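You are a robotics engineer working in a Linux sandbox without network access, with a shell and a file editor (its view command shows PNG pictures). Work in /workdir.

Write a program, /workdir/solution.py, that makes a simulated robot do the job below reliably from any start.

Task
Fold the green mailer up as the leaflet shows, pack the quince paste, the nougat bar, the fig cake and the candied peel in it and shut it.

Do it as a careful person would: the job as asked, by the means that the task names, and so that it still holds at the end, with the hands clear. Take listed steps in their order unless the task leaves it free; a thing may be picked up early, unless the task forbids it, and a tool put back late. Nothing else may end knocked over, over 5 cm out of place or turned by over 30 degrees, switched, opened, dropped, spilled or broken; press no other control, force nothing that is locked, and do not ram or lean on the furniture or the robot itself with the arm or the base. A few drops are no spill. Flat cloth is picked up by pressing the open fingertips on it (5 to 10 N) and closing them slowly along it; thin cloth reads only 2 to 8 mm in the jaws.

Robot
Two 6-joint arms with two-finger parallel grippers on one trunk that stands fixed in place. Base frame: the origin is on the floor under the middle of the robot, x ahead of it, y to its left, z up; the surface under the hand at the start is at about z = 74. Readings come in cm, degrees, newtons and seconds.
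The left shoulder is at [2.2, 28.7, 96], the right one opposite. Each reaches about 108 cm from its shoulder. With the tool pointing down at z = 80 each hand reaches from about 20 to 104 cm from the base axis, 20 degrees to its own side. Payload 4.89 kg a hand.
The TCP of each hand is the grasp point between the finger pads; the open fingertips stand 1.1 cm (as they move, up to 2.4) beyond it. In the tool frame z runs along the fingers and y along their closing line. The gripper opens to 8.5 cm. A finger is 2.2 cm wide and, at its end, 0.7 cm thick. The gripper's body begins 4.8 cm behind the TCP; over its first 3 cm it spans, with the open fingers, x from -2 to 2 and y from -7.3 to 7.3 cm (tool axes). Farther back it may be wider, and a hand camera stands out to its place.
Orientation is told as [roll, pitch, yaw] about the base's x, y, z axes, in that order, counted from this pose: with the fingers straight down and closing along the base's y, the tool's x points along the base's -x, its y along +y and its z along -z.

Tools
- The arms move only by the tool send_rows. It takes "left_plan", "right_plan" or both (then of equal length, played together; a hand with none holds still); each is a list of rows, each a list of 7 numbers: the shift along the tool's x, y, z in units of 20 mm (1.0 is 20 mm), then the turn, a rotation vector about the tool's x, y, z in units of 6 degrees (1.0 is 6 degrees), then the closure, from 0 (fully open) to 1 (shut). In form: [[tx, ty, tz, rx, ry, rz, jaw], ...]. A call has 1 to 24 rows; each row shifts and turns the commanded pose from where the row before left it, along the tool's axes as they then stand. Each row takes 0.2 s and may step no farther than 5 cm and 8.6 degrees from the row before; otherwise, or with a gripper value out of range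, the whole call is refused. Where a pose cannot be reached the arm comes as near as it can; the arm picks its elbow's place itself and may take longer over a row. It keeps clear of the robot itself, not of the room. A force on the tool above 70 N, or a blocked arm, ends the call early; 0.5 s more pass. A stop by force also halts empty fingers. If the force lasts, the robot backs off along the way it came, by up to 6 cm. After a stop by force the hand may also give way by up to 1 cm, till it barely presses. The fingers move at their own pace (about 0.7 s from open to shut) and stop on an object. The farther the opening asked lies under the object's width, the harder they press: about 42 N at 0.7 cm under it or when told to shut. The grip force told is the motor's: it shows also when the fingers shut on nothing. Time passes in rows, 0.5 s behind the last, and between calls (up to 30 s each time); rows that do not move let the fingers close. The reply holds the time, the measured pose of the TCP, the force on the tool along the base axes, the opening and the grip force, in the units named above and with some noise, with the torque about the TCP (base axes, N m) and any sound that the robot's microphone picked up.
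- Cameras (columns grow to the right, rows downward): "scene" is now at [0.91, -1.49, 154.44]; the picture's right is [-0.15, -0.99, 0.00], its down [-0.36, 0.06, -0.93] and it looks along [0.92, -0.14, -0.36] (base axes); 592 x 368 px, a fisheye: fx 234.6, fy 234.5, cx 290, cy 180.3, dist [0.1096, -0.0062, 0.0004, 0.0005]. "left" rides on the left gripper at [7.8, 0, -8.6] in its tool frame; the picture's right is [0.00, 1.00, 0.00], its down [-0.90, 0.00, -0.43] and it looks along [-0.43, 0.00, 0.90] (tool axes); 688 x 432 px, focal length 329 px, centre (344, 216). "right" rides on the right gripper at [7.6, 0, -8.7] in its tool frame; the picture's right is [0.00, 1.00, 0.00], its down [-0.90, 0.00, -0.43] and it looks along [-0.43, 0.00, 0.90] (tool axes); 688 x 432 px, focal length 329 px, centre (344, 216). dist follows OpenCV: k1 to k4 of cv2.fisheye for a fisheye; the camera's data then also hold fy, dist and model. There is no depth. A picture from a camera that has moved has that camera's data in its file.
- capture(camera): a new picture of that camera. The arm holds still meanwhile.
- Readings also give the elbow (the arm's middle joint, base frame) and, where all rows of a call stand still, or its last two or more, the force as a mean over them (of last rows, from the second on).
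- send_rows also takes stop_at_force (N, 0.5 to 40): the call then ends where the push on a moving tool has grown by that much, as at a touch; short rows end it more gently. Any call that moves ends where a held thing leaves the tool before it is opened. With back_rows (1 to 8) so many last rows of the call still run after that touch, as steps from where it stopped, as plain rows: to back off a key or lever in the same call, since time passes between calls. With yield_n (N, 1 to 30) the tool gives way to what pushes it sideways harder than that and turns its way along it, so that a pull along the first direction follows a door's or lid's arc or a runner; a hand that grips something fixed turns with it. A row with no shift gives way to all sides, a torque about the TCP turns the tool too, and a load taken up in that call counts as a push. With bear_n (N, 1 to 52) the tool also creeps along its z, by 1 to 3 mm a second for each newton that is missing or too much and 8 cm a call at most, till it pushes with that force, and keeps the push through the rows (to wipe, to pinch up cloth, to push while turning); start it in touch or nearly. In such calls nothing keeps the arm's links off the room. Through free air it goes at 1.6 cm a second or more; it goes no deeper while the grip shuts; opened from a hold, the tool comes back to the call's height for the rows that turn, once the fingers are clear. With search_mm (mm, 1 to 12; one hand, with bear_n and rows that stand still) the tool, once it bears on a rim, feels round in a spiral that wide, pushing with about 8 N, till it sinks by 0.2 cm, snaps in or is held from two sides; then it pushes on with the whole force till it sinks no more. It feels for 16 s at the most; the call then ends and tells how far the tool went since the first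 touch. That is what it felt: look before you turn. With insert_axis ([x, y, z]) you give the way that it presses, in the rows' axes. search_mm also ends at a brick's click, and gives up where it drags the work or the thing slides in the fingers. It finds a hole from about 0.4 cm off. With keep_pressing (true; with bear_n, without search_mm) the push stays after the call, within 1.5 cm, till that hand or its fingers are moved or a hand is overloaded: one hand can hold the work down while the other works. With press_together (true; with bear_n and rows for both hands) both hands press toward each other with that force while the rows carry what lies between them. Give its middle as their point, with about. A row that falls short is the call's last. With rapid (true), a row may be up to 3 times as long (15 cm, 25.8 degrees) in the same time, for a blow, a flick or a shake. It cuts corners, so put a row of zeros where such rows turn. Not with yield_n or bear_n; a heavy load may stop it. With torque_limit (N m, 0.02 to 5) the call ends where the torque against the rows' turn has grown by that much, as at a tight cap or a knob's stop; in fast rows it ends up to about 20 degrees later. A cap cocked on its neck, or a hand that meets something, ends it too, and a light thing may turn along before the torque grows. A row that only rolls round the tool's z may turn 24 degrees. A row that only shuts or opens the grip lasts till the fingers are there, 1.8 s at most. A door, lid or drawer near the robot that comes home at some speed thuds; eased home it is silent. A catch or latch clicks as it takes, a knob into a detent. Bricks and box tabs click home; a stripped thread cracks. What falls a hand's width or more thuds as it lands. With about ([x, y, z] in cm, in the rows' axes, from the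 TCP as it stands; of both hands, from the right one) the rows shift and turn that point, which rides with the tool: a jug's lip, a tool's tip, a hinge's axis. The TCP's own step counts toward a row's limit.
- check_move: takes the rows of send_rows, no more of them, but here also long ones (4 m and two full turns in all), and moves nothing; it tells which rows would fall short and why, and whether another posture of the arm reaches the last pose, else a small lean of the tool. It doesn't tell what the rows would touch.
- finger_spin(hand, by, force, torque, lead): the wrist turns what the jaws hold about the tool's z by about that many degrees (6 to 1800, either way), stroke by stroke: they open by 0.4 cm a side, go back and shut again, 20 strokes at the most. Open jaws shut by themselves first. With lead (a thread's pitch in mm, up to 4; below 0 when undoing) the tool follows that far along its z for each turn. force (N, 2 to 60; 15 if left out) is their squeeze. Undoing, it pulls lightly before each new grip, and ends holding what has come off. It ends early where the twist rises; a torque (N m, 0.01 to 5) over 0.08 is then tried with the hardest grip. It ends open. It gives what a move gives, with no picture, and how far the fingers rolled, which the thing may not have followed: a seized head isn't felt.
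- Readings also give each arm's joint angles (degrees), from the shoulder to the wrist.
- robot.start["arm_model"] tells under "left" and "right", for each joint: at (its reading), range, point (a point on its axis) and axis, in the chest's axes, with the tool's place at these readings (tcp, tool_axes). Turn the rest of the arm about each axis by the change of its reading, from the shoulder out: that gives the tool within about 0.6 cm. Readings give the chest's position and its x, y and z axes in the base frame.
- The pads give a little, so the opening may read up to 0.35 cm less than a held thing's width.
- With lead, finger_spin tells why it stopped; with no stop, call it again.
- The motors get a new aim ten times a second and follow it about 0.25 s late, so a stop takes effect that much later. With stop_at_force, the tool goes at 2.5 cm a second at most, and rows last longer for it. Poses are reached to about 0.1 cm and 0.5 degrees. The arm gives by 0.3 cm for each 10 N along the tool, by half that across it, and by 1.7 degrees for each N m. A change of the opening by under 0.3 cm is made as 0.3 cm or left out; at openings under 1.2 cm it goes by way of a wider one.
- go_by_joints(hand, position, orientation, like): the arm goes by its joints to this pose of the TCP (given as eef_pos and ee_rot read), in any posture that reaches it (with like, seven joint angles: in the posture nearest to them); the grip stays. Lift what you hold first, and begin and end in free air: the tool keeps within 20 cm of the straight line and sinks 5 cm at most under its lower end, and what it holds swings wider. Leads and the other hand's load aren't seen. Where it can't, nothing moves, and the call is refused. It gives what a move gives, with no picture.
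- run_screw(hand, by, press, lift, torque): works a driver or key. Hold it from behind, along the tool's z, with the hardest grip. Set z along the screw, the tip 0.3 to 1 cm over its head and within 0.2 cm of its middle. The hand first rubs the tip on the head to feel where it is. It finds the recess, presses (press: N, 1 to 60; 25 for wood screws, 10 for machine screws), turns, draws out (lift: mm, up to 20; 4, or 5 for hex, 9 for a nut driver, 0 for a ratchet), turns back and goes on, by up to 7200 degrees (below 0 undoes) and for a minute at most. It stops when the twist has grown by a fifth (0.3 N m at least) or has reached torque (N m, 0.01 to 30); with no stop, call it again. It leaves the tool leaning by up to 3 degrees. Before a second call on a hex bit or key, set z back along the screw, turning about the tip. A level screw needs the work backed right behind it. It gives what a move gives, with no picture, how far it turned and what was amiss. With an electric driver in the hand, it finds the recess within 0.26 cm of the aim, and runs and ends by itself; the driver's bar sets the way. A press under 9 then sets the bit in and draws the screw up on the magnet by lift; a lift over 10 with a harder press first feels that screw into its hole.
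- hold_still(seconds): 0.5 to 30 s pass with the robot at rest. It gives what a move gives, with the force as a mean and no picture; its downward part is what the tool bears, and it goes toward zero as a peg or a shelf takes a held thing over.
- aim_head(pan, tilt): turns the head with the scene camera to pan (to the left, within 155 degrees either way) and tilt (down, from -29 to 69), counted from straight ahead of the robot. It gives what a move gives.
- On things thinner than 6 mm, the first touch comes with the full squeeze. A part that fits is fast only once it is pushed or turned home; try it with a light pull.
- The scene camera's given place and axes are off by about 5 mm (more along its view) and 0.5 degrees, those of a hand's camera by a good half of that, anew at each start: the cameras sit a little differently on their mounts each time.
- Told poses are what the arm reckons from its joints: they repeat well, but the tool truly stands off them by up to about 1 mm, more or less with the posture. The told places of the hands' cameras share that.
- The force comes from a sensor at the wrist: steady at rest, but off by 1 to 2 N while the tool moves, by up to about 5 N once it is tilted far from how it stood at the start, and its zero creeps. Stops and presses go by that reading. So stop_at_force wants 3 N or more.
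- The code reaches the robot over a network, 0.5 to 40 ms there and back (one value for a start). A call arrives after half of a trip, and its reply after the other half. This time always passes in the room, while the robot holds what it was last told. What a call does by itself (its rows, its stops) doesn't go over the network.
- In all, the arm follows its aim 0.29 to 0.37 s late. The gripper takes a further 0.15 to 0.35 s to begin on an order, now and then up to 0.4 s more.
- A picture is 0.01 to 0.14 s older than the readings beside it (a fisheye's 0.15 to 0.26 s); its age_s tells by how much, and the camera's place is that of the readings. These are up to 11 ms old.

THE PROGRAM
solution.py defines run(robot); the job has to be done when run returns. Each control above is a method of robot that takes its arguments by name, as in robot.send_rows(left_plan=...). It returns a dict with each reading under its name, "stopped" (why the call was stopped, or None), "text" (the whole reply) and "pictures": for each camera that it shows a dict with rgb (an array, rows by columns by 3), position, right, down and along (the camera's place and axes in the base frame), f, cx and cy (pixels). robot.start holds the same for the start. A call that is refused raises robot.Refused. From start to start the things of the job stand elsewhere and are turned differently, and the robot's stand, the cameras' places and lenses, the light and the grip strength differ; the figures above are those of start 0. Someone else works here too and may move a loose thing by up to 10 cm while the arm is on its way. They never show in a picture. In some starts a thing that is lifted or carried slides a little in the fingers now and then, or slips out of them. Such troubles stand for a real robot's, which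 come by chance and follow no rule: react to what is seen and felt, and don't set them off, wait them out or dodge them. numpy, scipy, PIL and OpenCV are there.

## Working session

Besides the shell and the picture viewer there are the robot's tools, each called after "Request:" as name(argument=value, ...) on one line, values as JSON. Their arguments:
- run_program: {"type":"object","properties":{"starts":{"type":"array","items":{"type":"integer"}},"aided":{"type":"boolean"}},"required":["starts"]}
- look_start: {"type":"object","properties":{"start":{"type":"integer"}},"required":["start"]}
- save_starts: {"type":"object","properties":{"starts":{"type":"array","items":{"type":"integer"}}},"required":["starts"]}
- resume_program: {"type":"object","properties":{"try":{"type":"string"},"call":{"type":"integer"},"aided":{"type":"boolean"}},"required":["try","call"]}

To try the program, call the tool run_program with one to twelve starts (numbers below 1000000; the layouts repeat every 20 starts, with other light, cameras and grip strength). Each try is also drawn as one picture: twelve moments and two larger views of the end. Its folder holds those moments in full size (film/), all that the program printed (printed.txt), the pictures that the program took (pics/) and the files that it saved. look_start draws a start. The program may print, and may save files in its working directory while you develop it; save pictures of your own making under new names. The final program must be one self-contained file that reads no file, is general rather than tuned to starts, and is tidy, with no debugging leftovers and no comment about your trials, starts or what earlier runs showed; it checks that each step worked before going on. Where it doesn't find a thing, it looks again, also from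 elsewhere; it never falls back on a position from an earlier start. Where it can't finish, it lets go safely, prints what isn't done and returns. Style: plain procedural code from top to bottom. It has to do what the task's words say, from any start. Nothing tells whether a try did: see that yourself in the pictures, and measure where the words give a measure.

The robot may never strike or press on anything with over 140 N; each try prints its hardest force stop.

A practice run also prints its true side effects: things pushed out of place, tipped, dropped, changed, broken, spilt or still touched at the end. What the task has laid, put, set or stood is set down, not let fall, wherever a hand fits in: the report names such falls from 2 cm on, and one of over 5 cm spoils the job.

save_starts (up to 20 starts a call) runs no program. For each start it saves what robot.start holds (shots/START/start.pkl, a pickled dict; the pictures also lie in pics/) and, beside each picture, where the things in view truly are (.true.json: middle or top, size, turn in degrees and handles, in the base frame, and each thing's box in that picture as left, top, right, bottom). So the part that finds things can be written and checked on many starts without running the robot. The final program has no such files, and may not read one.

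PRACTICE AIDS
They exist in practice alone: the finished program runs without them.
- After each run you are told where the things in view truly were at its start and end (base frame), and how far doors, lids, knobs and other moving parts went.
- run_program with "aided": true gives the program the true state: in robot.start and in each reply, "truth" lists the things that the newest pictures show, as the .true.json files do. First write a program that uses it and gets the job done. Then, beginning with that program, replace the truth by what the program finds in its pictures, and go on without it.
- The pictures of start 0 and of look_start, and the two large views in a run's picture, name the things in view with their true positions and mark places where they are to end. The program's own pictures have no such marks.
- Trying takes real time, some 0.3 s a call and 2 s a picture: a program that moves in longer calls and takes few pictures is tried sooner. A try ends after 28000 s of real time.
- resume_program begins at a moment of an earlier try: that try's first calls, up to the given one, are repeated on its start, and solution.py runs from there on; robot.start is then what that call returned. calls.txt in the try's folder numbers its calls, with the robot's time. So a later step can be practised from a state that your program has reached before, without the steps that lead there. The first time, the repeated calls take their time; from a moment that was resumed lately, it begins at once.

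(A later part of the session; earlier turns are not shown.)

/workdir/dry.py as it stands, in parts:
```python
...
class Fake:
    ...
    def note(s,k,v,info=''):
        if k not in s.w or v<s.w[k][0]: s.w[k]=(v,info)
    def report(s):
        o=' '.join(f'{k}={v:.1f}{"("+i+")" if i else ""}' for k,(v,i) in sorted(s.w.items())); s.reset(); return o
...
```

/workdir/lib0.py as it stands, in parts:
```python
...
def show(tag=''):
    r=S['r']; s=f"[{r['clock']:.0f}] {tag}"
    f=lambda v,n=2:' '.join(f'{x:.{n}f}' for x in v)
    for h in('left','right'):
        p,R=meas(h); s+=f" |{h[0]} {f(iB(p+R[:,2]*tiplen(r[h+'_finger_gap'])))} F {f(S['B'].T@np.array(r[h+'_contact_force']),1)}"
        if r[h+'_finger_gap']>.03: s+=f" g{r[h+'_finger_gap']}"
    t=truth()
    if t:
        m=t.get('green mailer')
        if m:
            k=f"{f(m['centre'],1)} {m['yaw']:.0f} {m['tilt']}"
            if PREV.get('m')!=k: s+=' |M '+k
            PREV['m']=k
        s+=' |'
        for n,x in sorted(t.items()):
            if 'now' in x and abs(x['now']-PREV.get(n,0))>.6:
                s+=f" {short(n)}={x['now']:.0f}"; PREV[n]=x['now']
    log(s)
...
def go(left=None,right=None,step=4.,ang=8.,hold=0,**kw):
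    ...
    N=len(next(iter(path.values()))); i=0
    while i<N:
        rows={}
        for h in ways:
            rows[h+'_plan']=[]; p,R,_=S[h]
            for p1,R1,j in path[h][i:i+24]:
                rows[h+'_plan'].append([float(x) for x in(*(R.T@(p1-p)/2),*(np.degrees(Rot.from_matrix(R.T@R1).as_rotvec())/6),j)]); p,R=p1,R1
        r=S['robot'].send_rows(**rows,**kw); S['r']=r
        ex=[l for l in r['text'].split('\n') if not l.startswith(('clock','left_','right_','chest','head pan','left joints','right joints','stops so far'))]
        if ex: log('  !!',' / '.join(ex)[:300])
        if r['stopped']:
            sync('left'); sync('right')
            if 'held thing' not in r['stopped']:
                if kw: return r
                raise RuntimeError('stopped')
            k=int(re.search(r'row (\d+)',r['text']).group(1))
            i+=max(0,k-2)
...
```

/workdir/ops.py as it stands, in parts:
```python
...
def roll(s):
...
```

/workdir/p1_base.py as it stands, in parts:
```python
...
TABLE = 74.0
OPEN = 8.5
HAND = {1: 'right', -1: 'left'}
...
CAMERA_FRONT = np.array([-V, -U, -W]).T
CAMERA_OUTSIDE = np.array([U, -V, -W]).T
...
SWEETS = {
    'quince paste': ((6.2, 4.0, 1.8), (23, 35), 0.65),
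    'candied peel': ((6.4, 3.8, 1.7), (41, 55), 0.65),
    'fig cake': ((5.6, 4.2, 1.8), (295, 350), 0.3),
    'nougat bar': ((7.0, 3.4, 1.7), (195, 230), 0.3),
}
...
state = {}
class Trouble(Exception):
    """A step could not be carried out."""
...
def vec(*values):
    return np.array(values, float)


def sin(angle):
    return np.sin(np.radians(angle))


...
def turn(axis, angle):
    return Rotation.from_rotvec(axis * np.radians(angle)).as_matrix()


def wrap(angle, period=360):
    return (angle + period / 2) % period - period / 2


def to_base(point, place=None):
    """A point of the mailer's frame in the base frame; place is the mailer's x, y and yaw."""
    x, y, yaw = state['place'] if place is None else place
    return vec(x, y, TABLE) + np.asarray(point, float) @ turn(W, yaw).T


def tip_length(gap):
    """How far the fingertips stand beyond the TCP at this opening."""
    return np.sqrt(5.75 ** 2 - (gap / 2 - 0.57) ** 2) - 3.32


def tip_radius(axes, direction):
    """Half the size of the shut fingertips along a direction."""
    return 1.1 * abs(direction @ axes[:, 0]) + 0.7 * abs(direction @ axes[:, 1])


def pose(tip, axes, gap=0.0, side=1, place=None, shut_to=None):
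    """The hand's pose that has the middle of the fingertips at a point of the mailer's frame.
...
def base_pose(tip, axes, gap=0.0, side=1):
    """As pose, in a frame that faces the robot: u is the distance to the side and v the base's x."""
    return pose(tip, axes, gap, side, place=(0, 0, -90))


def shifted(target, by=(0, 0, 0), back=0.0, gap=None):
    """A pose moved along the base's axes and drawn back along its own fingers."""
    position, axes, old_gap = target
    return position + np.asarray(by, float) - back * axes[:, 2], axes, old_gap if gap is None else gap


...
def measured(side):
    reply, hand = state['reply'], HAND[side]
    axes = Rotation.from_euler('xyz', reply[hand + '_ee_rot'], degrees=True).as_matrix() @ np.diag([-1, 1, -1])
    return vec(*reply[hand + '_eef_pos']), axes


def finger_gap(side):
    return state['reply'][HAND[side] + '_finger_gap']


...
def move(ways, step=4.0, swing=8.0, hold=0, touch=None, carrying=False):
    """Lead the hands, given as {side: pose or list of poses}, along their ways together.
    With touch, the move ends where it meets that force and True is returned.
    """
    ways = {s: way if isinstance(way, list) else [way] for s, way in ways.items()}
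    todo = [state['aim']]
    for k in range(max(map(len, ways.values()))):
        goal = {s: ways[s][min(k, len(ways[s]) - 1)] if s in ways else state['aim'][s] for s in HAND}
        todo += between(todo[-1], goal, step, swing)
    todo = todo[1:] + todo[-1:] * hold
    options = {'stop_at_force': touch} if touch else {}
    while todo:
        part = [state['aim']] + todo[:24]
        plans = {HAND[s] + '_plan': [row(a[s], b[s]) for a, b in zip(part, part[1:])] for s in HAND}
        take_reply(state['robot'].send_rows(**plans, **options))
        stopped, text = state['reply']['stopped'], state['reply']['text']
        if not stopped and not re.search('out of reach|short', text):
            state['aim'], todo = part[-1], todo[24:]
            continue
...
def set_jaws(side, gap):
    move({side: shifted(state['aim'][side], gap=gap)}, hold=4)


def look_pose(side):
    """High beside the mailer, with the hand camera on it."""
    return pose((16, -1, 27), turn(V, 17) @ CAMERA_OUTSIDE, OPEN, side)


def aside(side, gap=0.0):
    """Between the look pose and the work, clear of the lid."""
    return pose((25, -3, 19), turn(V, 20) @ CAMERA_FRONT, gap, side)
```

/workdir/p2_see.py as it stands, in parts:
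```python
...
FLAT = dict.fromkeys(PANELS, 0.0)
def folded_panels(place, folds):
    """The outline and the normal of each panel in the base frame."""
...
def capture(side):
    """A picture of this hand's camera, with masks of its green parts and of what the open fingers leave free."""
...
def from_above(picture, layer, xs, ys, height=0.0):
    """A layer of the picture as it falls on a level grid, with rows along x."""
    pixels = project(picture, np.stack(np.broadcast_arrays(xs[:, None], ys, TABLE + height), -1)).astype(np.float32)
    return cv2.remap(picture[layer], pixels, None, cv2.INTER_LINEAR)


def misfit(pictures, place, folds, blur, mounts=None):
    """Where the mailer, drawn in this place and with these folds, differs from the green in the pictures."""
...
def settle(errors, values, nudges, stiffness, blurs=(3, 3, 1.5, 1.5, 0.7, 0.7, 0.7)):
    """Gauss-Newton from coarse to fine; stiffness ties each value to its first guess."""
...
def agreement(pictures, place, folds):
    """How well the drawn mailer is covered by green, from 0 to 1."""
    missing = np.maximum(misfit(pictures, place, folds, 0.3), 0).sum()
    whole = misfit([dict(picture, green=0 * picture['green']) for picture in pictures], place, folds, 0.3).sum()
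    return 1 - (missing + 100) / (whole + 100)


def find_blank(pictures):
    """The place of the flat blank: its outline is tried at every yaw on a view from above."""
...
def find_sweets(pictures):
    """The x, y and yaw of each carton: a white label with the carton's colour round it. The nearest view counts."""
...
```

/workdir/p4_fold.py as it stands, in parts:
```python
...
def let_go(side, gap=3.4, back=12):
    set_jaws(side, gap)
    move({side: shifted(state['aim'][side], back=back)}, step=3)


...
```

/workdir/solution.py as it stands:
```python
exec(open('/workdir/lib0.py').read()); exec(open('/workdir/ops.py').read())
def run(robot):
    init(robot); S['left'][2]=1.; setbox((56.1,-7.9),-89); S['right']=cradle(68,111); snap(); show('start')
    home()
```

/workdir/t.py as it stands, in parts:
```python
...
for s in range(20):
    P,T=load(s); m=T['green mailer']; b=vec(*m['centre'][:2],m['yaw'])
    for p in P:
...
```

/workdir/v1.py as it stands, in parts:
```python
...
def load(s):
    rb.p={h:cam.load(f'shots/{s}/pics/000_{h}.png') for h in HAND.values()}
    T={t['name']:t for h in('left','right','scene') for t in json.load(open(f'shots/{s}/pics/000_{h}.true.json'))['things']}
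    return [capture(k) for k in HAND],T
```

```bash
cd /workdir && cat >> p2_see.py <<'E'


def find_edge(pictures):
    """The x of the table's near edge, where the wood gives way to the redder floor."""
    xs, ys, lines = np.arange(25, 75, 0.1), np.arange(-36, 37.0), []
    for picture in pictures:
        red, green, _ = cv2.split(from_above(picture, 'smooth', xs, ys))
        usable = (from_above(picture, 'free', xs, ys) > 0.99) & (green < red)
        lines.append(np.ma.array(green / (red + 1), mask=~usable))
    lines = np.ma.hstack(lines)
    seen = lines.count(axis=1) > 15
    xs, profile = xs[seen], np.ma.median(lines[seen], axis=1).filled()
    steps = np.convolve(profile, [1] * 15 + [-1] * 15, 'valid') / 15
    return xs[np.argmax(steps) + 15] if steps.max() > 0.08 else None


def fit_mailer(pictures, place, folds, changed):
    """The mailer's place and folds that best match the pictures; the changed creases may stand at any angle."""
    def cost(place, folds):
        return np.square(misfit(pictures, place, folds, 1)).sum()

    def errors(values, blur):
        return misfit(pictures, values[:3], dict(zip(folds, values[3:])), blur)

    expected, folds = dict(folds), dict(folds)
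    for _ in range(2):
        for name in changed:
            folds[name] = min(range(-20, 161, 10), key=lambda angle: cost(place, {**folds, name: angle})
                              + 0.05 * abs(angle - expected[name]))
        place = settle(lambda place, blur: misfit(pictures, place, folds, blur), place, (0.2, 0.2, 0.6), [0.01] * 3,
                       blurs=(6, 4, 2))
    stiffness = [100 if name == 'floor' or 'top' in name else 0.1 for name in folds]
    values = settle(errors, [*place, *folds.values()], [0.1, 0.1, 0.3] + [2] * len(folds), [0.01] * 3 + stiffness,
                    blurs=(2, 1.5, 1, 0.7, 0.7))
    return values[:3], dict(zip(folds, values[3:]))


def take_pictures(poses):
    move(poses, hold=2)
    return [capture(side) for side in HAND]


def survey(near=46, far=68, out=28):
    """Pictures of the whole table from both hands."""
    return [picture for x in (near, far)
            for picture in take_pictures({side: base_pose((out, x, 33), CAMERA_FRONT, OPEN, side) for side in HAND})]


def over_blank(place):
    """Pictures of the flat blank from its left and right."""
    middle = (*to_base((0, 4.5, 0), place)[:2], -90)
    return take_pictures({side: pose((18, -2, 31), turn(V, 10) @ CAMERA_OUTSIDE, OPEN, side, middle) for side in HAND})


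def calibrate():
    """Find the blank, and from views with the wrists turned two ways, how each camera sits on its mount."""
    for where in ((46, 68, 28), (52, 76, 16), (42, 62, 40)):
        place = find_blank(survey(*where))
        if place is None:
            continue
        middle = (*to_base((0, 4.5, 0), place)[:2], -90)
        front = take_pictures({side: pose((15, -4, 31), CAMERA_FRONT, OPEN, side, middle) for side in HAND})
        sides = over_blank(place)
        first, second = find_blank(front), find_blank(sides)
        if first is None or second is None or np.hypot(*(first - second)[:2]) > 1.5:
            continue
        values = settle(lambda v, blur: misfit(front + sides, v[:3], FLAT, blur, {1: v[3:9], -1: v[9:]}),
                        [*second] + [0] * 12, [0.1, 0.1, 0.3] + [0.1, 0.1, 0.2, 0.2, 0.2, 0.3] * 2, [0.01] * 3 + [1] * 12)
        state.update(place=values[:3], mount={1: values[3:9], -1: values[9:]})
        state['edge'] = find_edge(sides)
        if state['edge']:
            return
    raise Trouble('the flat mailer on its table was not found')


def look(**expected):
    """Look at the mailer from both sides and bring its place and folds up to date."""
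    expected = {name.replace('_', ' '): angle for name, angle in expected.items()}
    folds = {**state['folds'], **expected}
    for _ in range(3):
        pictures = take_pictures({side: look_pose(side) for side in HAND})
        place, fitted = fit_mailer(pictures, state['place'], folds, expected)
        if agreement(pictures, place, fitted) < 0.85:
            around = [state['place'] + (x, y, yaw) for x in range(-12, 13, 3) for y in range(-12, 13, 3)
                      for yaw in range(-40, 41, 10)]
            place = min(around, key=lambda place: np.square(misfit(pictures, place, folds, 2)).sum())
            place, fitted = fit_mailer(pictures, place, folds, expected)
        moved = np.hypot(*(place - state['place'])[:2])
        state['place'] = place
        if moved < 4 and agreement(pictures, place, fitted) > 0.8:
            state['folds'] = fitted
            return pictures
    raise Trouble('the mailer is not to be seen as it should be')
E
cat > p3_clear.py <<'E'


# ---------------------------------------------------------------- making room

def holding(side):
    return state['reply'][HAND[side] + '_finger_force'] > 2.5


def locate_sweets(names):
    """Survey the table, from other places too if need be, till these cartons are seen."""
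    for where in ((46, 68, 28), (54, 76, 42), (44, 66, 16)):
        found = find_sweets(survey(*where))
        state['sweets'].update(found)
        if all(name in found for name in names):
            return
    raise Trouble('not found: ' + ', '.join(name for name in names if name not in found))


def on_sweet(name, place, quarter, pitch, gap=None, height=0.0):
    """The jaws on a carton at this place: across its length for an even quarter turn, else across its width."""
    size = SWEETS[name][0]
    squeeze = size[quarter % 2] - 0.5
    return pose((0, 0, size[2] - 0.8 + height), turn(U, pitch) @ CAMERA_FRONT, gap or squeeze,
                place=place + vec(0, 0, 90 * quarter), shut_to=squeeze)


def best_quarter(name, side, quarters):
    """The grip that keeps the fingers off the other cartons and has the hand lean toward its shoulder or outward."""
    place, size = state['sweets'][name], SWEETS[name][0]

    def cost(quarter):
        grip = place + vec(0, 0, 90 * quarter)
        fingers = to_base([(way * (size[quarter % 2] / 2 + 1.5), 0, 0) for way in (1, -1)], grip)[:, :2]
        room = min(np.linalg.norm(fingers - other[:2], axis=1).min()
                   for other_name, other in state['sweets'].items() if other_name != name)
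        return abs(wrap(grip[2] + 90 - side * np.interp(place[0], (70, 90), (50, 5)))) + 60 * max(0, 5.2 - room)

    return min(quarters, key=cost)


def pick(name, side, pitch, quarters):
    """Take a carton after a last look from just above it, and lift it a little. Returns the grip's quarter turn."""
    for _ in range(5):
        place, quarter = state['sweets'][name], best_quarter(name, side, quarters)
        wide = min(OPEN, SWEETS[name][0][quarter % 2] + 1.8)
        over = shifted(on_sweet(name, place, quarter, pitch, OPEN), back=7)
        move({side: [shifted(over, 12 * W), over]}, hold=2)
        seen = find_sweets([capture(side)]).get(name)
        if seen is None:
            move({side: shifted(over, 14 * W)})
            locate_sweets([name])
            continue
        seen[2] = place[2] + wrap(seen[2] - place[2], 180)
        state['sweets'][name] = seen
        if np.hypot(*(seen - place)[:2]) > 1.5 or abs(seen[2] - place[2]) > 10:
            continue
        move({side: shifted(on_sweet(name, seen, quarter, pitch, wide), back=2.5)}, step=2)
        if not move({side: on_sweet(name, seen, quarter, pitch, wide)}, step=1, touch=6):
            move({side: on_sweet(name, seen, quarter, pitch)}, hold=5)
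            if holding(side):
                move({side: on_sweet(name, seen, quarter, pitch, height=2.8)}, step=1, carrying=True)
                return quarter
        let_go(side, wide, back=7)
    raise Trouble(f'the {name} could not be picked up')


def free_of_others(name, spot):
    return all(np.hypot(*(spot[:2] - other[:2])) > 10.5 for key, other in state['sweets'].items() if key != name)


def well_placed(name):
    x, y, _ = place = state['sweets'][name]
    return 34 < -state['side'][name] * y < 58 and x < 82 and free_of_others(name, place)


def set_aside(name):
    """Carry a carton low over the table to a free spot beside the work."""
    side = state['side'][name]
    quarter = pick(name, side, 20, range(4))
    place = state['sweets'][name]
    spots = [vec(x, -side * y, place[2]) for x in np.arange(state['edge'] + 9, 79, 3) for y in range(38, 55, 4)]
    spot = min((spot for spot in spots if free_of_others(name, spot)), key=lambda spot: np.linalg.norm(spot - place))
    move({side: on_sweet(name, spot, quarter, 20, height=2.8)}, step=2.5, hold=1, carrying=True)
    move({side: on_sweet(name, spot, quarter, 20)}, step=0.7, hold=1, touch=5, carrying=True)
    state['sweets'][name] = spot
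    let_go(side, SWEETS[name][0][quarter % 2] + 1.4, back=7)
    move({side: shifted(state['aim'][side], 14 * W, gap=OPEN)})


# Inner corners of the blank's outline, each with the way that it opens. Two shut fingertips that stand on the table
# in a pair of opposite corners slide and turn the blank between them.
CORNER_PAIRS = [(((14.6 * m, -5.7), (m, -1)), ((-u * m, v), (-m, 1))) for m in (1, -1) for u, v in ((14.6, 5.7), (8.7, 21.6))]


def cage(corners, quarter, place, clear=0.25, height=-0.08):
    axes = turn(W, 90 * quarter) @ CAMERA_FRONT
    reach = vec(tip_radius(axes, U), tip_radius(axes, V)) + clear
    return {side: pose((*(corner + opening * reach), height), axes, place=place)
            for side, (corner, opening) in zip(HAND, corners)}


def blank_way(goal, swing):
    """The blank's places on its way: to the open middle of the table, round by swing, and on to the goal if it is due."""
    def about(pivot, yaw):
        return vec(*(pivot - (turn(W, yaw) @ vec(0, 4.5, 0))[:2]), yaw)

    start = state['place']
    if abs(swing) < 8 and abs(wrap(goal[2] - start[2])) < 8:
        return [start, vec(*goal[:2], start[2] + swing)]
    pivot = vec(state['edge'] + 20, 0)
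    way = [start] + [about(pivot, start[2] + part) for part in np.linspace(0, swing, 9)]
    return way + [vec(*goal[:2], way[-1][2])] * int(abs(wrap(goal[2] - way[-1][2])) < 0.1)


def slide_blank(goal):
    """One stroke with the pair of corners that suits the arms best."""
    left_over, plans = wrap(goal[2] - state['place'][2]), []
    for limit in (75, 55, 35, 15, 0):
        way = blank_way(goal, np.clip(left_over, -limit, limit))
        quarter = round(wrap(-90 - (way[0][2] + way[-1][2]) / 2) / 90)
        for corners in CORNER_PAIRS + [pair[::-1] for pair in CORNER_PAIRS]:
            tips = np.array([[hand[0] for hand in cage(corners, quarter, place).values()] for place in way])
            span = tips[:, 1] - tips[:, 0]
            skew = np.degrees(np.abs(np.arctan2(span[:, 0], span[:, 1]))).max()
            strain = max(0, skew - 50) + 10 * max(0, state['edge'] + 0.8 - tips[..., 0].min(), tips[..., 0].max() - 88)
            plans.append((10 * strain + 0.2 * skew + abs(wrap(goal[2] - way[-1][2])), corners, quarter, way))
    _, corners, quarter, way = min(plans, key=lambda plan: plan[0])

    def hands(*steps):
        return {side: [cage(corners, quarter, *step)[side] for step in steps] for side in HAND}

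    move(hands((way[0], 1.2, 18), (way[0], 1.2, 1.2)), hold=1)
    move(hands((way[0], 1.2), (way[0],)), step=0.7)
    move(hands(*((place,) for place in way[1:])), step=1.8, swing=5, hold=1)
    move(hands((way[-1], 0.9), (way[-1], 0.9, 18)), step=3)
    state['place'] = way[-1]


def place_blank():
    """Bring the blank square to the table's edge, with its front wall standing out over it."""
    goal = vec(state['edge'] + 8.2, 0, -90)
    for _ in range(8):
        off = state['place'] - goal
        if abs(off[0]) < 0.7 and abs(off[1]) < 4 and abs(wrap(off[2])) < 4:
            return
        slide_blank(goal)
        place = find_blank(over_blank(state['place']))
        state['place'] = find_blank(survey()) if place is None else place
        if state['place'] is None:
            raise Trouble('the flat mailer is not to be seen')
    raise Trouble('the flat mailer could not be slid to the edge of the table')
E
cat > p5_pack.py <<'E'


# ---------------------------------------------------------------- packing

# Each carton's row in the box (its v) and how far the hand leans away from the lid there.
ROWS = {'quince paste': (2.6, 25), 'nougat bar': (-1.9, 10), 'fig cake': (-1.9, 10), 'candied peel': (2.6, 25)}


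def slot(name):
    return vec(7.05 - SWEETS[name][0][0] / 2, ROWS[name][0], 0.3)


def pack(name):
    """Set a carton in its corner, tilted a little so that the hand clears the side wall."""
    side, pitch, (length, _, height) = state['side'][name], ROWS[name][1], SWEETS[name][0]
    tilt = turn(V, -8)

    def at(bottom, gap=length - 0.5):
        tip = bottom + length / 2 * sin(8) * W + tilt @ W * (height - 0.8)
        return pose(tip, tilt @ turn(U, pitch) @ CAMERA_FRONT, gap, side, shut_to=length - 0.5)

    move({side: pose((30, -2, 22), CAMERA_FRONT, OPEN, side)})
    pick(name, side, pitch, (0, 2))
    home = slot(name)
    move({side: [at(vec(30, -2, 2.6)), at(vec(21, -2, 2.6)), at(vec(18, -2, 7.3)), at(home + 7 * W), at(home + 2.5 * W)]},
         step=2.5, hold=1, carrying=True)
    if not holding(side):
        raise Trouble(f'the {name} slipped out')
    move({side: at(home + 0.1 * W)}, step=0.7, hold=1, touch=6, carrying=True)
    set_jaws(side, length + 0.4)
    move({side: [at(home + tilt @ W * 7, length + 0.4), at(home + 12 * W, length + 0.4), aside(side, OPEN)]}, step=2.5)
E
cat > p7_run.py <<'E'


# ---------------------------------------------------------------- the job

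def back_off():
    """Let go and draw both hands back and up."""
    move({side: shifted(state['aim'][side], gap=min(OPEN, finger_gap(side) + 2)) for side in HAND}, hold=4)
    move({side: shifted(state['aim'][side], back=8) for side in HAND}, step=1.5)
    move({side: shifted(state['aim'][side], W * max(0, TABLE + 26 - state['aim'][side][0][2])) for side in HAND}, step=3)


def attempt(action, *arguments):
    try:
        action(*arguments)
    except Trouble as trouble:
        print('Backing off:', trouble)
        back_off()


def fold(expected, action, *arguments, least=None):
    """Carry out a fold, and again while one of its creases is seen to stand short of the expected angle."""
    for _ in range(3):
        attempt(action, *arguments)
        look(expected)
        short = [name for name, angle in expected.items() if state['folds'][name] < (least or angle - 12)]
        if not short:
            return
    raise Trouble('not folded far enough: ' + ', '.join(short))


def make_room():
    locate_sweets(SWEETS)
    for first, second in (('quince paste', 'candied peel'), ('nougat bar', 'fig cake')):
        side = 1 if state['sweets'][first][1] < state['sweets'][second][1] else -1
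        state['side'].update({first: side, second: -side})
    for _ in range(4):
        for name in sorted(SWEETS, key=lambda name: abs(state['sweets'][name][1])):
            if not well_placed(name):
                attempt(set_aside, name)
        locate_sweets(SWEETS)
        if all(map(well_placed, SWEETS)):
            return
    raise Trouble('the cartons could not be moved out of the way')


def fold_box():
    state['place'] = find_blank(over_blank(state['place']))
    place_blank()
    fold({'back wall': 33}, start_back_crease)
    fold({'front wall': 88}, fold_front_wall)
    fold({'back wall': 90}, fold_back_wall)
    attempt(slide_box, vec(max(state['edge'] + 11, 55), 0, -90))
    look({})
    for side, hand in HAND.items():
        fold({hand + ' front ear': 90, hand + ' back ear': 90}, fold_ears, side, least=70)
    for side in (-1, 1):
        hand = HAND[side]
        fold({hand + ' outer wall': 90, hand + ' wall top': 90, hand + ' inner wall': 90}, fold_side, side)


def pack_box():
    for name in ROWS:
        attempt(pack, name)
        look({})


def shut_box():
    for side, hand in HAND.items():
        fold({hand + ' wing': 90}, fold_wing, side, least=85)
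    fold({'tuck flap': 72, 'lid': -14}, fold_tuck)
    fold({'lid': 90}, shut_lid)


def run(robot):
    state.update(robot=robot, reply=robot.start, clicks=0, folds=dict(FLAT), sweets={}, side={},
                 mount={side: np.zeros(6) for side in HAND})
    state['aim'] = {side: (*measured(side), OPEN) for side in HAND}
    calibrate()
    make_room()
    fold_box()
    pack_box()
    shut_box()
E
python3 - <<'E'
s=open('/workdir/p2_see.py').read()
s=s.replace('''def look(**expected):
    """Look at the mailer from both sides and bring its place and folds up to date."""
    expected = {name.replace('_', ' '): angle for name, angle in expected.items()}
''','''def look(expected):
    """Look at the mailer from both sides and bring its place and folds up to date; some creases were just moved."""
''')
open('/workdir/p2_see.py','w').write(s)
E
cat > build.sh <<'E'
cd /workdir; cat p1_base.py p2_see.py p3_clear.py p4_fold.py p5_pack.py p6_lid.py p7_run.py > main.py
E
sh build.sh; python3 -c "exec(open('/workdir/main.py').read())"; wc main.py
```

```text
 1001  6164 47196 main.py
```

```bash
cd /workdir && cat > d2.py <<'E'
import dry,sys,json,pickle
exec(open('main.py').read())
EDGE=[57,52.5,47.7,53,37.5,42.5,43,52,49,50,48,47.5,52,47.5,46,52.5,51,50,38,50]
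def setup(s):
    global F,T
    F=dry.Fake(); F.edge=EDGE[s]
    T={t['name']:t for h in('left','right','scene') for t in json.load(open(f'shots/{s}/pics/000_{h}.true.json'))['things']}
    state.update(robot=F,reply=F.start,clicks=0,folds=dict(FLAT),side={},mount={k:np.zeros(6) for k in HAND},edge=EDGE[s])
    state['aim']={k:(*measured(k),OPEN) for k in HAND}
    state['sweets']={n:vec(*T[n]['centre'][:2],T[n]['yaw']) for n in SWEETS}
    state['place']=vec(*T['green mailer']['centre'][:2],T['green mailer']['yaw'])
def capture(side): return None
def find_sweets(p): return {n:v.copy() for n,v in state['sweets'].items()}
def find_blank(p): return state['place']
def holding(s): return True
def finger_gap(s): return .3
def look(e):
    state['folds'].update(e); rep('work'); take_pictures({k:look_pose(k) for k in HAND}); rep('look')
VERB=True
def rep(t):
    r=F.report()
    if VERB: print(f'{F.t:.0f}',t,r)
def cloud():
    P=[]
    for o,n in folded_panels(state['place'],state['folds']):
        c=o.mean(0)
        for a,b in zip(o,np.roll(o,1,0)):
            for t in (1,.7,.4): P+=list(c+t*(np.linspace(a,b,int(np.linalg.norm(a-b)/.8)+2)-c))
    return np.array(P)
def watch(names):
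    for n in names:
        def w(*a,_f=globals()[n],_n=n,**k):
            rep('..'); r=_f(*a,**k); rep(_n+str([x for x in a if not isinstance(x,np.ndarray)])); return r
        globals()[n]=w
exec(sys.argv[1])
E
python3 d2.py "
for s in range(20):
    setup(s); survey(); r0=F.report(); n=[0]
    old=dict(state['sweets']); make_room(); r1=F.report(); k=sum(np.abs(old[x]-state['sweets'][x]).max()>0 for x in old)
    t=F.t; sb=slide_blank
    def slide_blank(g): n[0]+=1; sb(g)
    try: place_blank()
    except Trouble as e: print(e)
    slide_blank=sb
    print(s,'park',k,r1,'| cage',n[0],F.report(),'t',round(F.t))
" 2>&1 | sed 's/tab=[0-9.]*([a-z0-9]*)//g'
```

```text
0 park 3 gap=31.7(block-finger) lim=37.7(r2) sing=70.4(l)  | cage 1 gap=21.0(finger-finger) lim=49.3(r2) sing=80.0(l)  t 80
1 park 3 gap=39.0(finger-finger) lim=40.0(l2) sing=70.1(l)  | cage 1 gap=21.0(finger-finger) lim=46.0(r2) sing=80.1(l)  t 73
2 park 2 gap=22.0(w3-finger) lim=51.7(l1) sing=70.0(l)  | cage 1 gap=21.0(finger-finger) lim=39.1(l2) sing=80.1(l)  t 59
3 park 2 gap=39.7(finger-finger) lim=39.0(l2) sing=71.4(l)  | cage 1 gap=21.0(finger-finger) lim=46.7(l2) sing=80.0(l)  t 57
4 park 3 gap=35.7(finger-finger) lim=42.5(l2) sing=70.0(l)  | cage 1 gap=21.0(finger-finger) lim=25.7(r2) sing=80.1(l)  t 71
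5 park 3 gap=30.8(finger-finger) lim=36.5(l2) sing=70.0(r)  | cage 1 gap=21.0(finger-finger) lim=32.0(r2) sing=80.1(l)  t 73
6 park 3 gap=41.2(finger-finger) lim=17.7(r2) sing=70.0(r)  | cage 1 gap=21.0(finger-finger) lim=32.7(l2) sing=80.1(l)  t 72
7 park 1 gap=37.2(finger-finger) lim=53.9(r2) sing=85.0(r)  | cage 1 gap=18.2(w2-w2) lim=26.9(l2) sing=80.1(l)  t 46
8 park 4 gap=35.9(finger-finger) lim=44.2(r2) sing=70.0(r)  | cage 1 gap=21.0(finger-finger) lim=40.9(l2) sing=80.1(l)  t 89
9 park 2 gap=33.1(finger-finger) lim=28.3(r2) sing=75.6(r)  | cage 1 gap=21.0(finger-finger) lim=42.3(r2) sing=80.1(l)  t 62
10 park 3 gap=40.4(finger-finger) lim=25.4(r2) sing=70.0(r)  | cage 1 gap=21.0(finger-finger) lim=39.5(l2) sing=80.1(l)  t 73
11 park 3 gap=33.0(finger-finger) lim=43.4(l2) sing=72.3(l)  | cage 3 gap=21.0(finger-finger) lim=28.8(l2) sing=80.0(l)  t 107
12 park 3 gap=37.0(finger-finger) lim=52.4(r2) sing=70.5(l)  | cage 1 gap=20.4(w2-w2) lim=45.2(l2) sing=80.1(l)  t 78
13 park 3 gap=32.3(finger-finger) lim=39.7(r2) sing=70.0(l)  | cage 1 gap=21.0(finger-finger) lim=38.8(r2) sing=80.1(l)  t 75
14 park 2 gap=40.5(finger-finger) lim=54.2(l2) sing=70.1(l)  | cage 1 gap=21.0(finger-finger) lim=36.7(l2) sing=80.1(l)  t 58
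15 park 2 gap=41.2(finger-finger) lim=50.6(l2) sing=70.3(l)  | cage 1 gap=21.0(finger-finger) lim=46.0(r2) sing=80.1(l)  t 57
16 park 2 gap=40.1(finger-finger) lim=42.5(l2) sing=70.6(l)  | cage 3 gap=21.0(finger-finger) lim=28.4(l2) sing=80.0(l)  t 88
17 park 4 gap=39.4(finger-finger) lim=38.2(l2) sing=70.0(r)  | cage 1 gap=21.0(finger-finger) lim=42.3(l2) sing=80.1(l)  t 85
18 park 2 gap=35.6(elbow-elbow) lim=16.8(l2) sing=70.1(l)  | cage 2 gap=21.0(finger-finger) lim=26.3(l2) sing=80.1(l)  t 79
19 park 3 gap=31.8(finger-finger) lim=29.2(r2) sing=70.0(r)  | cage 3 gap=21.0(finger-finger) lim=25.4(l2) sing=80.0(l)  t 107
```

```bash
cd /workdir && cat > d3.txt <<'E'
import inspect
setup(int(sys.argv[2])); VERB=False
make_room(); place_blank(); look({}); VERB=True
F.obst=lambda:{'B':CL[0]}
CL=[cloud()]
mv=move; first=[True]
def move(*a,**k):
    CL[0]=cloud(); w=F.w; F.w={}
    r=mv(*a,**k)
    fr=inspect.stack()[1]
    b={x:v for x,v in F.w.items() if x[0]=='B' and (v[0]<2.5 if first[0] or fr.function=='take_pictures' else v[0]<1.2 and v[1]!='finger')}
    if b: print('    ',fr.function,fr.lineno,' '.join(f'{x}={v[0]:.1f}({v[1]})' for x,v in b.items()))
    first[0]=fr.function=='take_pictures'
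    for x,v in w.items(): F.note(x,*v)
    for x in('Bl','Br'): F.w.pop(x,None)
    return r
def look(e):
    state['folds'].update(e); rep(str(list(e))); take_pictures({k:look_pose(k) for k in HAND})
fold_box(); pack_box(); shut_box(); rep('end')
E
python3 d2.py "exec(open('d3.txt').read())" 2
```

```text
     start_back_crease 622 Bl=0.7(finger) Br=2.3(finger)
76 ['back wall'] gap=10.8(finger-finger) lim=29.2(r2) sing=52.4(l) tab=2.6(lcam)
     take_pictures 393 Bl=2.4(finger)
     fold_front_wall 635 Br=1.3(finger)
105 ['front wall'] gap=2.5(cam-block) lim=27.6(r2) sing=54.6(l) tab=4.2(lblock)
     fold_back_wall 667 Bl=0.8(finger)
138 ['back wall'] gap=12.3(finger-block) lim=32.1(r2) sing=45.0(r) tab=2.9(lcam)
     grip_front 688 Bl=2.1(finger)
150 [] gap=20.5(block-finger) lim=43.9(l2) sing=48.3(r) tab=8.9(lcam)
     grip_front 688 Bl=2.1(finger)
     fold_ears 718 Br=0.4(body)
190 ['right front ear', 'right back ear'] gap=9.0(finger-finger) lim=27.7(r2) sing=45.0(r) tab=4.1(rbody)
     grip_front 688 Br=2.1(finger)
     fold_ears 718 Bl=0.4(body)
231 ['left front ear', 'left back ear'] gap=9.0(finger-finger) lim=27.7(l2) sing=45.0(l) tab=4.1(lbody)
     grip_front 688 Br=2.1(finger)
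282 ['left outer wall', 'left wall top', 'left inner wall'] gap=4.9(finger-block) lim=41.7(l2) sing=42.0(l) tab=3.3(lbody)
     grip_front 688 Bl=2.1(finger)
333 ['right outer wall', 'right wall top', 'right inner wall'] gap=4.9(block-finger) lim=41.7(r2) sing=42.0(r) tab=3.3(rbody)
360 [] gap=10.3(w3-block) lim=28.9(l2) sing=65.1(l) tab=6.0(lcam)
388 [] gap=8.3(w3-block) lim=38.4(l2) sing=70.1(l) tab=8.1(lbody)
417 [] gap=8.9(block-w3) lim=35.0(r2) sing=70.1(r) tab=8.5(rbody)
444 [] gap=10.3(block-w3) lim=28.9(r2) sing=65.1(r) tab=5.8(rcam)
     fold_wing 838 Bl=1.8(finger)
473 ['right wing'] gap=6.9(finger-finger) lim=48.1(r2) sing=40.0(r) tab=13.4(rbody)
     fold_wing 838 Br=1.8(finger)
501 ['left wing'] gap=6.9(finger-finger) lim=48.1(l2) sing=40.0(l) tab=13.4(lbody)
     grip_front 688 Bl=0.8(finger)
534 ['tuck flap', 'lid'] gap=3.6(block-block) lim=37.4(r3) sing=59.1(r) tab=4.4(rfore)
     grip_front 688 Bl=0.8(finger)
     shut_lid 909 Bl=0.9(cam)
     shut_lid 910 Bl=0.3(cam)
     shut_lid 917 Bl=0.8(cam)
580 ['lid'] gap=3.9(finger-finger) lim=42.7(l2) sing=42.5(l) tab=3.9(lbody)
582 end gap=19.7(finger-block) lim=60.9(r2) sing=58.1(l) tab=21.6(lbody)
```

```bash
cd /workdir && cat > dev.py <<'E'
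import os,pickle,inspect,time,traceback,copy
exec(compile(open('/workdir/main.py').read(),'main.py','exec'))
np.set_printoptions(precision=2,suppress=True,linewidth=200)
DEV=dict(n=0,truth={},prev={},k=0)
def log(*a):
    with open('log.txt','a') as f: print(*a,file=f)
def trace(*a):
    with open('trace.txt','a') as f: print(*a,file=f)
def fm(v,n=1): return ' '.join(f'{x:.{n}f}' for x in v)
def sh(n): return ''.join(w[0] for w in n.split()).upper() if n!='lid' else n
def where():
    return '<'.join(f'{f.function}:{f.lineno}' for f in inspect.stack(0) if f.filename=='main.py' and f.function not in('move','wait','attempt','run','fold'))[:70]
class Proxy:
    def __init__(s,r): s.r=r; s.start=r.start; s.Refused=r.Refused
    def __getattr__(s,name):
        def f(*a,**k):
            r=getattr(s.r,name)(*a,**k); DEV['n']+=1
            for t in r.get('truth',[]) if name=='capture' else []: DEV['truth'][t['name'].replace('green mailer ','')]=dict(t,n=DEV['n'])
            if name!='capture':
                ex=[l for l in r['text'].split('\n') if l and not l.startswith(('clock','left_','right_','chest','head pan','left joints','right joints','stops so far'))]
                o=f"#{DEV['n']} [{r['clock']:.0f}] {where()}"
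                pl=state.get('place'); pl=(0,0,-90) if pl is None else pl; B=turn(W,pl[2])
                for h in('left','right'):
                    R=Rotation.from_euler('xyz',r[h+'_ee_rot'],degrees=True).as_matrix()@np.diag([-1,1,-1]); g=r[h+'_finger_gap']
                    p=(vec(*r[h+'_eef_pos'])+R[:,2]*tip_length(g)-vec(pl[0],pl[1],74))@B
                    o+=f" |{h[0]} {fm(p)} F {fm(vec(*r[h+'_contact_force'])@B,0)} g{g:.2f}/{r[h+'_finger_force']:.0f}"
                trace(o,*ex)
                if ex and not(k.get('stop_at_force') and not r['stopped'] and 'heard' not in r['text']): log('  !!',f"#{DEV['n']}",where(),' / '.join(ex)[:170])
                DEV['t']=r['clock']
            return r
        return f
def keep(tag,**k):
    pickle.dump(dict(state={a:b for a,b in state.items() if a!='robot'},truth=DEV['truth'],n=DEV['n'],**k),open(f"s{DEV['n']:04d}_{tag}.pkl",'wb'))
def slim(P): return [{k:v for k,v in p.items() if k not in('smooth','green','free')} for p in P]
def cmp_place():
    m=DEV['truth'].get('green mailer')
    if not m or state.get('place') is None: return f"place {fm(state['place'])}" if state.get('place') is not None else ''
    return f"place {fm(state['place'])} err {fm(state['place'][:2]-m['centre'][:2],2)} {wrap(state['place'][2]-m['yaw']):.1f}"+(f" TILT {m['tilt']}" if m['tilt'] else '')
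_look=look
def look(expected,*a,**k):
    before=copy.deepcopy({x:state[x] for x in('place','folds')}); P=None
    try: P=_look(expected,*a,**k); return P
    finally:
        P=P or DEV['pics']
        o=f"#{DEV['n']} [{DEV['t']:.0f}] look {cmp_place()} ag {agreement(P,state['place'],state['folds']):.2f} clicks {state['clicks']}"
        for n,a in state['folds'].items():
            t=DEV['truth'].get(n,{}).get('now',a)
            if n in expected or abs(t-DEV['prev'].get(n,(0,0))[1])>3 or abs(a-DEV['prev'].get(n,(0,0))[0])>3: o+=f' {sh(n)}={a:.0f}/{t:.0f}'; DEV['prev'][n]=a,t
        log(o); keep('look',before=before,expected=expected,pics=slim(P))
_tp=take_pictures
def take_pictures(p):
    DEV['pics']=P=_tp(p); return P
_fs=find_sweets
def find_sweets(P):
    f=_fs(P); T=DEV['truth']
    log(f"#{DEV['n']} sweets",' '.join(f"{n[0]}:{fm(v,0)}"+(f"({fm(v[:2]-T[n]['centre'][:2])} {wrap(v[2]-T[n]['yaw'],180):.0f})" if n in T else '') for n,v in f.items()))
    return f
def watch(names):
    for n in names:
        if n not in globals(): continue
        def w(*a,_f=globals()[n],_n=n,**k):
            keep(_n)
            try: return _f(*a,**k)
            except Trouble as e: log('TROUBLE',_n,e); raise
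            finally:
                if _n in('calibrate',): log(f"#{DEV['n']}",_n,cmp_place(),'edge',state.get('edge'),state['mount'])
                if _n in('place_blank',): log(f"#{DEV['n']} [{DEV['t']:.0f}]",_n,cmp_place())
                if _n in('slide_blank',): log(f"#{DEV['n']}",_n,fm(state['place']))
                if _n in('set_aside','pack'): log(f"#{DEV['n']}",_n,a[0])
        globals()[n]=w
watch('calibrate make_room set_aside place_blank slide_blank start_back_crease fold_front_wall fold_back_wall slide_box fold_ears fold_side pack fold_wing fold_tuck shut_lid'.split())
_run=run
def run(robot):
    try: _run(Proxy(robot))
    except Exception: log(traceback.format_exc()[-600:])
def resume(robot,path):
    d=pickle.load(open(path,'rb')); state.update(d['state'],robot=Proxy(robot)); DEV['n']=d['n']; DEV['t']=0
E
echo "exec(compile(open('/workdir/dev.py').read(),'dev.py','exec'))" > solution.py; sh build.sh; python3 solution.py
```

```text
(no output)
```

Request:
run_program(starts=[2,7], aided=true)

```text
start 2: the program ran to its end; ended at 185 s after 100 calls; force stops 0; side effects: none; picture: runs/041_start2/film.png
truly, at the start (base frame, cm): green mailer middle [66.0, -10.1, 74.1], turned -91.0 degrees; quince paste middle [71.8, 21.7, 74.9], turned 14.0 degrees; green mailer inside top [66.4, -10.1, 74.3], turned -91.0 degrees; nougat bar middle [87.4, 9.5, 74.8], turned -157.0 degrees; fig cake middle [55.8, -45.0, 74.9], turned -163.0 degrees; candied peel middle [66.6, -39.1, 74.8], turned -16.0 degrees; green mailer left inner wall middle [66.3, 9.1, 74.1], turned to 0.0 degrees (shut 90.0, open 0.0); green mailer left wall top middle [66.3, 5.9, 74.1], turned to 0.0 degrees (shut 90.0, open 0.0); green mailer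 left outer wall middle [66.2, 2.7, 74.1], turned to -0.0 degrees (shut 90.0, open 0.0); green mailer left front ear middle [57.8, 2.0, 74.1], turned to -0.0 degrees (shut 90.0, open 0.0); green mailer left back ear middle [74.6, 1.8, 74.1], turned to 0.0 degrees (shut 90.0, open 0.0); green mailer front wall middle [57.5, -9.9, 74.1], turned to 0.0 degrees (shut 90.0, open 0.0); green mailer left lid wing middle [83.2, 0.5, 74.1], turned to 0.0 degrees (shut 90.0, open 0.0); green mailer back wall middle [74.6, -10.2, 74.1], turned to -0.0 degrees (shut 90.0, open 0.0); green mailer right inner wall middle [65.8, -29.2, 74.1], turned to 0.0 degrees (shut 90.0, open 0.0); green mailer right wall top middle [65.8, -26.0, 74.1], turned to 0.0 degrees (shut 90.0, open 0.0)
truly, at the end (base frame, cm): green mailer middle [58.0, 0.4, 77.6], turned -92.0 degrees; quince paste middle [65.9, 37.9, 74.9], turned 15.0 degrees; green mailer inside top [58.5, 0.3, 77.5], turned -92.0 degrees; nougat bar middle [78.0, 37.9, 74.8], turned -157.0 degrees; fig cake middle [55.8, -45.0, 74.9], turned -163.0 degrees; candied peel middle [66.6, -39.1, 74.8], turned -16.0 degrees; green mailer right front ear middle [51.1, -11.4, 82.8], turned to 0.0 degrees (shut 90.0, open 0.0); green mailer left front ear middle [51.7, 12.5, 82.8], turned to 0.0 degrees (shut 90.0, open 0.0); green mailer right wall top middle [57.6, -15.6, 77.6], turned to 0.0 degrees (shut 90.0, open 0.0); green mailer right inner wall middle [57.6, -18.8, 77.6], turned to 0.0 degrees (shut 90.0, open 0.0); green mailer right outer wall middle [57.7, -12.4, 77.6], turned to 0.2 degrees (shut 90.0, open 0.0); green mailer left wall top middle [58.5, 16.3, 77.7], turned to 0.0 degrees (shut 90.0, open 0.0); green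 mailer left inner wall middle [58.6, 19.5, 77.7], turned to 0.0 degrees (shut 90.0, open 0.0); green mailer left outer wall middle [58.4, 13.1, 77.6], turned to 0.6 degrees (shut 90.0, open 0.0); green mailer front wall middle [51.3, 0.5, 82.8], turned to 1.4 degrees (shut 90.0, open 0.0); green mailer right back ear middle [65.0, -11.8, 74.2], turned to 0.0 degrees (shut 90.0, open 0.0)
truly, parts that move: green mailer left inner wall turns from 90 (shut) to 0 (open) degrees: 0 at the start, 0 to 0 on the way, 0 at the end; green mailer left wall top turns from 90 (shut) to 0 (open) degrees: 0 at the start, 0 to 0 on the way, 0 at the end; green mailer left outer wall turns from 90 (shut) to 0 (open) degrees: -0 at the start, -0 to 0.6 on the way, 0.6 at the end; green mailer left front ear turns from 90 (shut) to 0 (open) degrees: -0 at the start, -0.1 to -0 on the way, 0 at the end; green mailer left back ear turns from 90 (shut) to 0 (open) degrees: 0 at the start, 0 to 0.1 on the way, 0.1 at the end; green mailer front wall turns from 90 (shut) to 0 (open) degrees: 0 at the start, -0.2 to 4.4 on the way, 1.4 at the end; green mailer left lid wing turns from 90 (shut) to 0 (open) degrees: 0 at the start, 0 to 0.2 on the way, 0.2 at the end; green mailer back wall turns from 90 (shut) to 0 (open) degrees: -0 at the start, -0 to 72.3 on the way, 36.8 at the end

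start 7: the program ran to its end; ended at 164 s after 90 calls; force stops 0; side effects: none; picture: runs/041_start7/film.png
truly, at the start (base frame, cm): green mailer middle [76.9, 11.0, 74.1], turned -165.0 degrees; quince paste middle [62.3, 34.4, 74.9], turned 3.0 degrees; green mailer inside top [77.0, 10.6, 74.3], turned -165.0 degrees; nougat bar middle [74.3, 40.1, 74.8], turned -25.0 degrees; fig cake middle [68.5, -37.6, 74.9], turned -32.0 degrees; candied peel middle [74.1, -22.9, 74.8], turned 88.0 degrees; green mailer front wall middle [74.7, 19.2, 74.1], turned to 0.0 degrees (shut 90.0, open 0.0); green mailer right front ear middle [63.2, 16.1, 74.1], turned to -0.0 degrees (shut 90.0, open 0.0); green mailer left front ear middle [86.3, 22.2, 74.1], turned to -0.0 degrees (shut 90.0, open 0.0); green mailer right lid wing middle [70.8, -8.2, 74.1], turned to 0.0 degrees (shut 90.0, open 0.0); green mailer right outer wall middle [64.6, 7.7, 74.1], turned to -0.0 degrees (shut 90.0, open 0.0); green mailer right wall top middle [61.4, 6.9, 74.1], turned to 0.0 degrees (shut 90.0, open 0.0); green mailer right back ear middle [67.5, -0.2, 74.1], turned to 0.0 degrees (shut 90.0, open 0.0); green mailer right inner wall middle [58.4, 6.1, 74.1], turned to 0.0 degrees (shut 90.0, open 0.0); green mailer left outer wall middle [89.2, 14.3, 74.1], turned to -0.0 degrees (shut 90.0, open 0.0); green mailer left wall top middle [92.4, 15.1, 74.1], turned to 0.0 degrees (shut 90.0, open 0.0)
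truly, at the end (base frame, cm): green mailer middle [63.3, 0.1, 77.6], turned -91.0 degrees; quince paste middle [62.3, 34.4, 74.9], turned 3.0 degrees; green mailer inside top [63.7, 0.1, 77.5], turned -91.0 degrees; nougat bar middle [74.3, 40.1, 74.8], turned -25.0 degrees; fig cake middle [68.5, -37.6, 74.9], turned -32.0 degrees; candied peel middle [77.0, -46.0, 74.8], turned 89.0 degrees; green mailer left front ear middle [57.0, 12.3, 82.8], turned to 0.1 degrees (shut 90.0, open 0.0); green mailer right front ear middle [56.4, -11.7, 82.8], turned to 0.0 degrees (shut 90.0, open 0.0); green mailer left wall top middle [63.8, 16.1, 77.7], turned to 0.1 degrees (shut 90.0, open 0.0); green mailer right wall top middle [62.9, -15.9, 77.7], turned to 0.1 degrees (shut 90.0, open 0.0); green mailer left inner wall middle [63.9, 19.3, 77.7], turned to 0.0 degrees (shut 90.0, open 0.0); green mailer right inner wall middle [62.9, -19.0, 77.7], turned to 0.0 degrees (shut 90.0, open 0.0); green mailer left outer wall middle [63.7, 12.9, 77.7], turned to 0.9 degrees (shut 90.0, open 0.0); green mailer right outer wall middle [63.0, -12.6, 77.6], turned to 0.3 degrees (shut 90.0, open 0.0); green mailer front wall middle [56.6, 0.3, 82.9], turned to 1.4 degrees (shut 90.0, open 0.0); green mailer left back ear middle [70.9, 11.9, 74.2], turned to 0.1 degrees (shut 90.0, open 0.0)
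truly, parts that move: green mailer front wall turns from 90 (shut) to 0 (open) degrees: 0 at the start, 0 to 4.5 on the way, 1.4 at the end; green mailer right front ear turns from 90 (shut) to 0 (open) degrees: -0 at the start, -0 to -0 on the way, 0 at the end; green mailer left front ear turns from 90 (shut) to 0 (open) degrees: -0 at the start, -0 to 0.1 on the way, 0.1 at the end; green mailer right lid wing turns from 90 (shut) to 0 (open) degrees: 0 at the start, 0 to 0.1 on the way, 0.1 at the end; green mailer right outer wall turns from 90 (shut) to 0 (open) degrees: -0 at the start, -0 to 0.3 on the way, 0.3 at the end; green mailer right wall top turns from 90 (shut) to 0 (open) degrees: 0 at the start, 0 to 0.1 on the way, 0.1 at the end; green mailer right back ear turns from 90 (shut) to 0 (open) degrees: 0 at the start, -0.1 to 0.1 on the way, 0.1 at the end; green mailer right inner wall turns from 90 (shut) to 0 (open) degrees: 0 at the start, 0 to 0 on the way, 0 at the end
```

```bash
cd /workdir; ls runs/041_start2 | head -30; cat runs/041_start2/log.txt runs/041_start7/log.txt | cut -c1-260
```

```text
calls.txt
film
film.png
log.txt
pics
printed.txt
s0000_calibrate.pkl
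s0012_make_room.pkl
s0018_set_aside.pkl
s0029_set_aside.pkl
s0049_place_blank.pkl
s0049_slide_blank.pkl
s0056_slide_blank.pkl
s0063_slide_blank.pkl
s0070_start_back_crease.pkl
s0080_look.pkl
s0080_start_back_crease.pkl
s0090_look.pkl
s0090_start_back_crease.pkl
s0100_look.pkl
solution.py
trace.txt
#12 calibrate place 66.0 -10.0 -90.7 err 0.04 0.11 0.3 edge 48.00000000000033 {1: array([-0.09,  0.08,  0.29, -0.28,  0.13, -0.23]), -1: array([ 0.29,  0.07, -0.62, -0.05,  0.03, -0.07])}
#18 sweets q:72 22 14(0.0 0.1 0) c:67 -39 164(0.1 0.1 -0) f:56 -45 16(0.2 0.0 -1) n:87 10 24(0.0 0.2 1)
#20 sweets n:87 10 23(-0.0 0.1 0)
#29 set_aside nougat bar
#31 sweets q:72 22 14(-0.1 -0.0 0)
#40 set_aside quince paste
#46 sweets c:67 -39 164(0.1 0.1 0) f:56 -45 17(0.2 0.0 0) n:78 38 23(-0.0 0.1 0) q:66 38 15(0.1 0.1 -0)
#53 slide_blank 56.2 0.0 -90.0
#60 slide_blank 56.2 0.0 -90.0
#67 slide_blank 56.2 0.0 -90.0
#70 [113] place_blank place 56.7 0.3 -91.9 err -0.04 0.12 0.1
#80 [137] look place 57.2 0.3 -91.4 err -0.62 0.06 0.6 TILT 34 ag 0.95 clicks 0 FW=29/1 BW=-9/-0 lid=12/-0 RFE=41/0 LFE=39/0 ROW=4/0 LOW=4/0 RIW=7/0 LIW=16/0
#90 [161] look place 57.2 0.5 -91.4 err -0.76 0.16 0.6 TILT 37 ag 0.94 clicks 0 FW=34/1 BW=-11/-0 lid=16/-0 TF=-5/-0 LFE=45/0 LBE=3/0 RIW=23/0 LIW=26/0 RW=3/3 LW=6/6
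#100 [185] look place 57.3 0.5 -91.5 err -0.68 0.13 0.5 TILT 37 ag 0.94 clicks 0 BW=-12/-0 LOW=-1/1
Traceback (most recent call last):
  File "dev.py", line 74, in run
  File "main.py", line 999, in run
  File "main.py", line 968, in fold_box
  File "main.py", line 947, in fold
<run_path>.Trouble: not folded far enough: back wall

#12 calibrate place 76.9 11.0 -165.2 err 0.04 -0.04 -0.2 edge 53.0000000000004 {1: array([-0.17, -0.11,  0.54,  0.12,  0.12, -0.03]), -1: array([-0.23,  0.15, -0.19,  0.23, -0.09, -0.15])}
#18 sweets c:74 -23 88(0.1 -0.0 0) f:69 -38 148(0.2 -0.0 0) q:62 35 3(0.1 0.1 0) n:74 40 155(0.1 0.1 -0)
#20 sweets c:74 -23 89(0.1 -0.0 1)
#29 set_aside candied peel
#35 sweets f:69 -38 148(0.1 -0.0 -0) q:62 34 3(0.1 0.1 -0) c:77 -46 90(0.1 0.0 1) n:74 40 155(0.1 0.1 0)
#43 slide_blank 68.5 0.0 -90.1
#50 slide_blank 61.2 0.0 -90.0
#57 slide_blank 61.2 0.0 -90.0
#60 [92] place_blank place 61.9 -0.0 -91.9 err -0.00 -0.04 0.1
#70 [114] look place 62.4 -0.0 -91.6 err -0.60 -0.03 0.4 TILT 35 ag 0.94 clicks 0 FW=32/1 BW=-8/-0 lid=11/-0 RFE=40/0 LFE=38/0 ROW=6/0 LOW=5/0 LIW=8/0 RW=4/4 LW=4/4
#80 [139] look place 62.5 -0.0 -91.4 err -0.69 -0.12 0.6 TILT 37 ag 0.94 clicks 0 FW=36/1 BW=-11/-0 lid=16/-0 TF=-3/-0 RFE=44/0 LFE=43/0 RIW=11/0
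#90 [164] look place 62.6 0.2 -91.5 err -0.66 0.10 -0.5 TILT 37 ag 0.94 clicks 0 BW=-12/-0 ROW=0/0 LOW=0/1 RIW=24/0 LIW=27/0
Traceback (most recent call last):
  File "dev.py", line 74, in run
  File "main.py", line 999, in run
  File "main.py", line 968, in fold_box
  File "main.py", line 947, in fold
<run_path>.Trouble: not folded far enough: back wall
```

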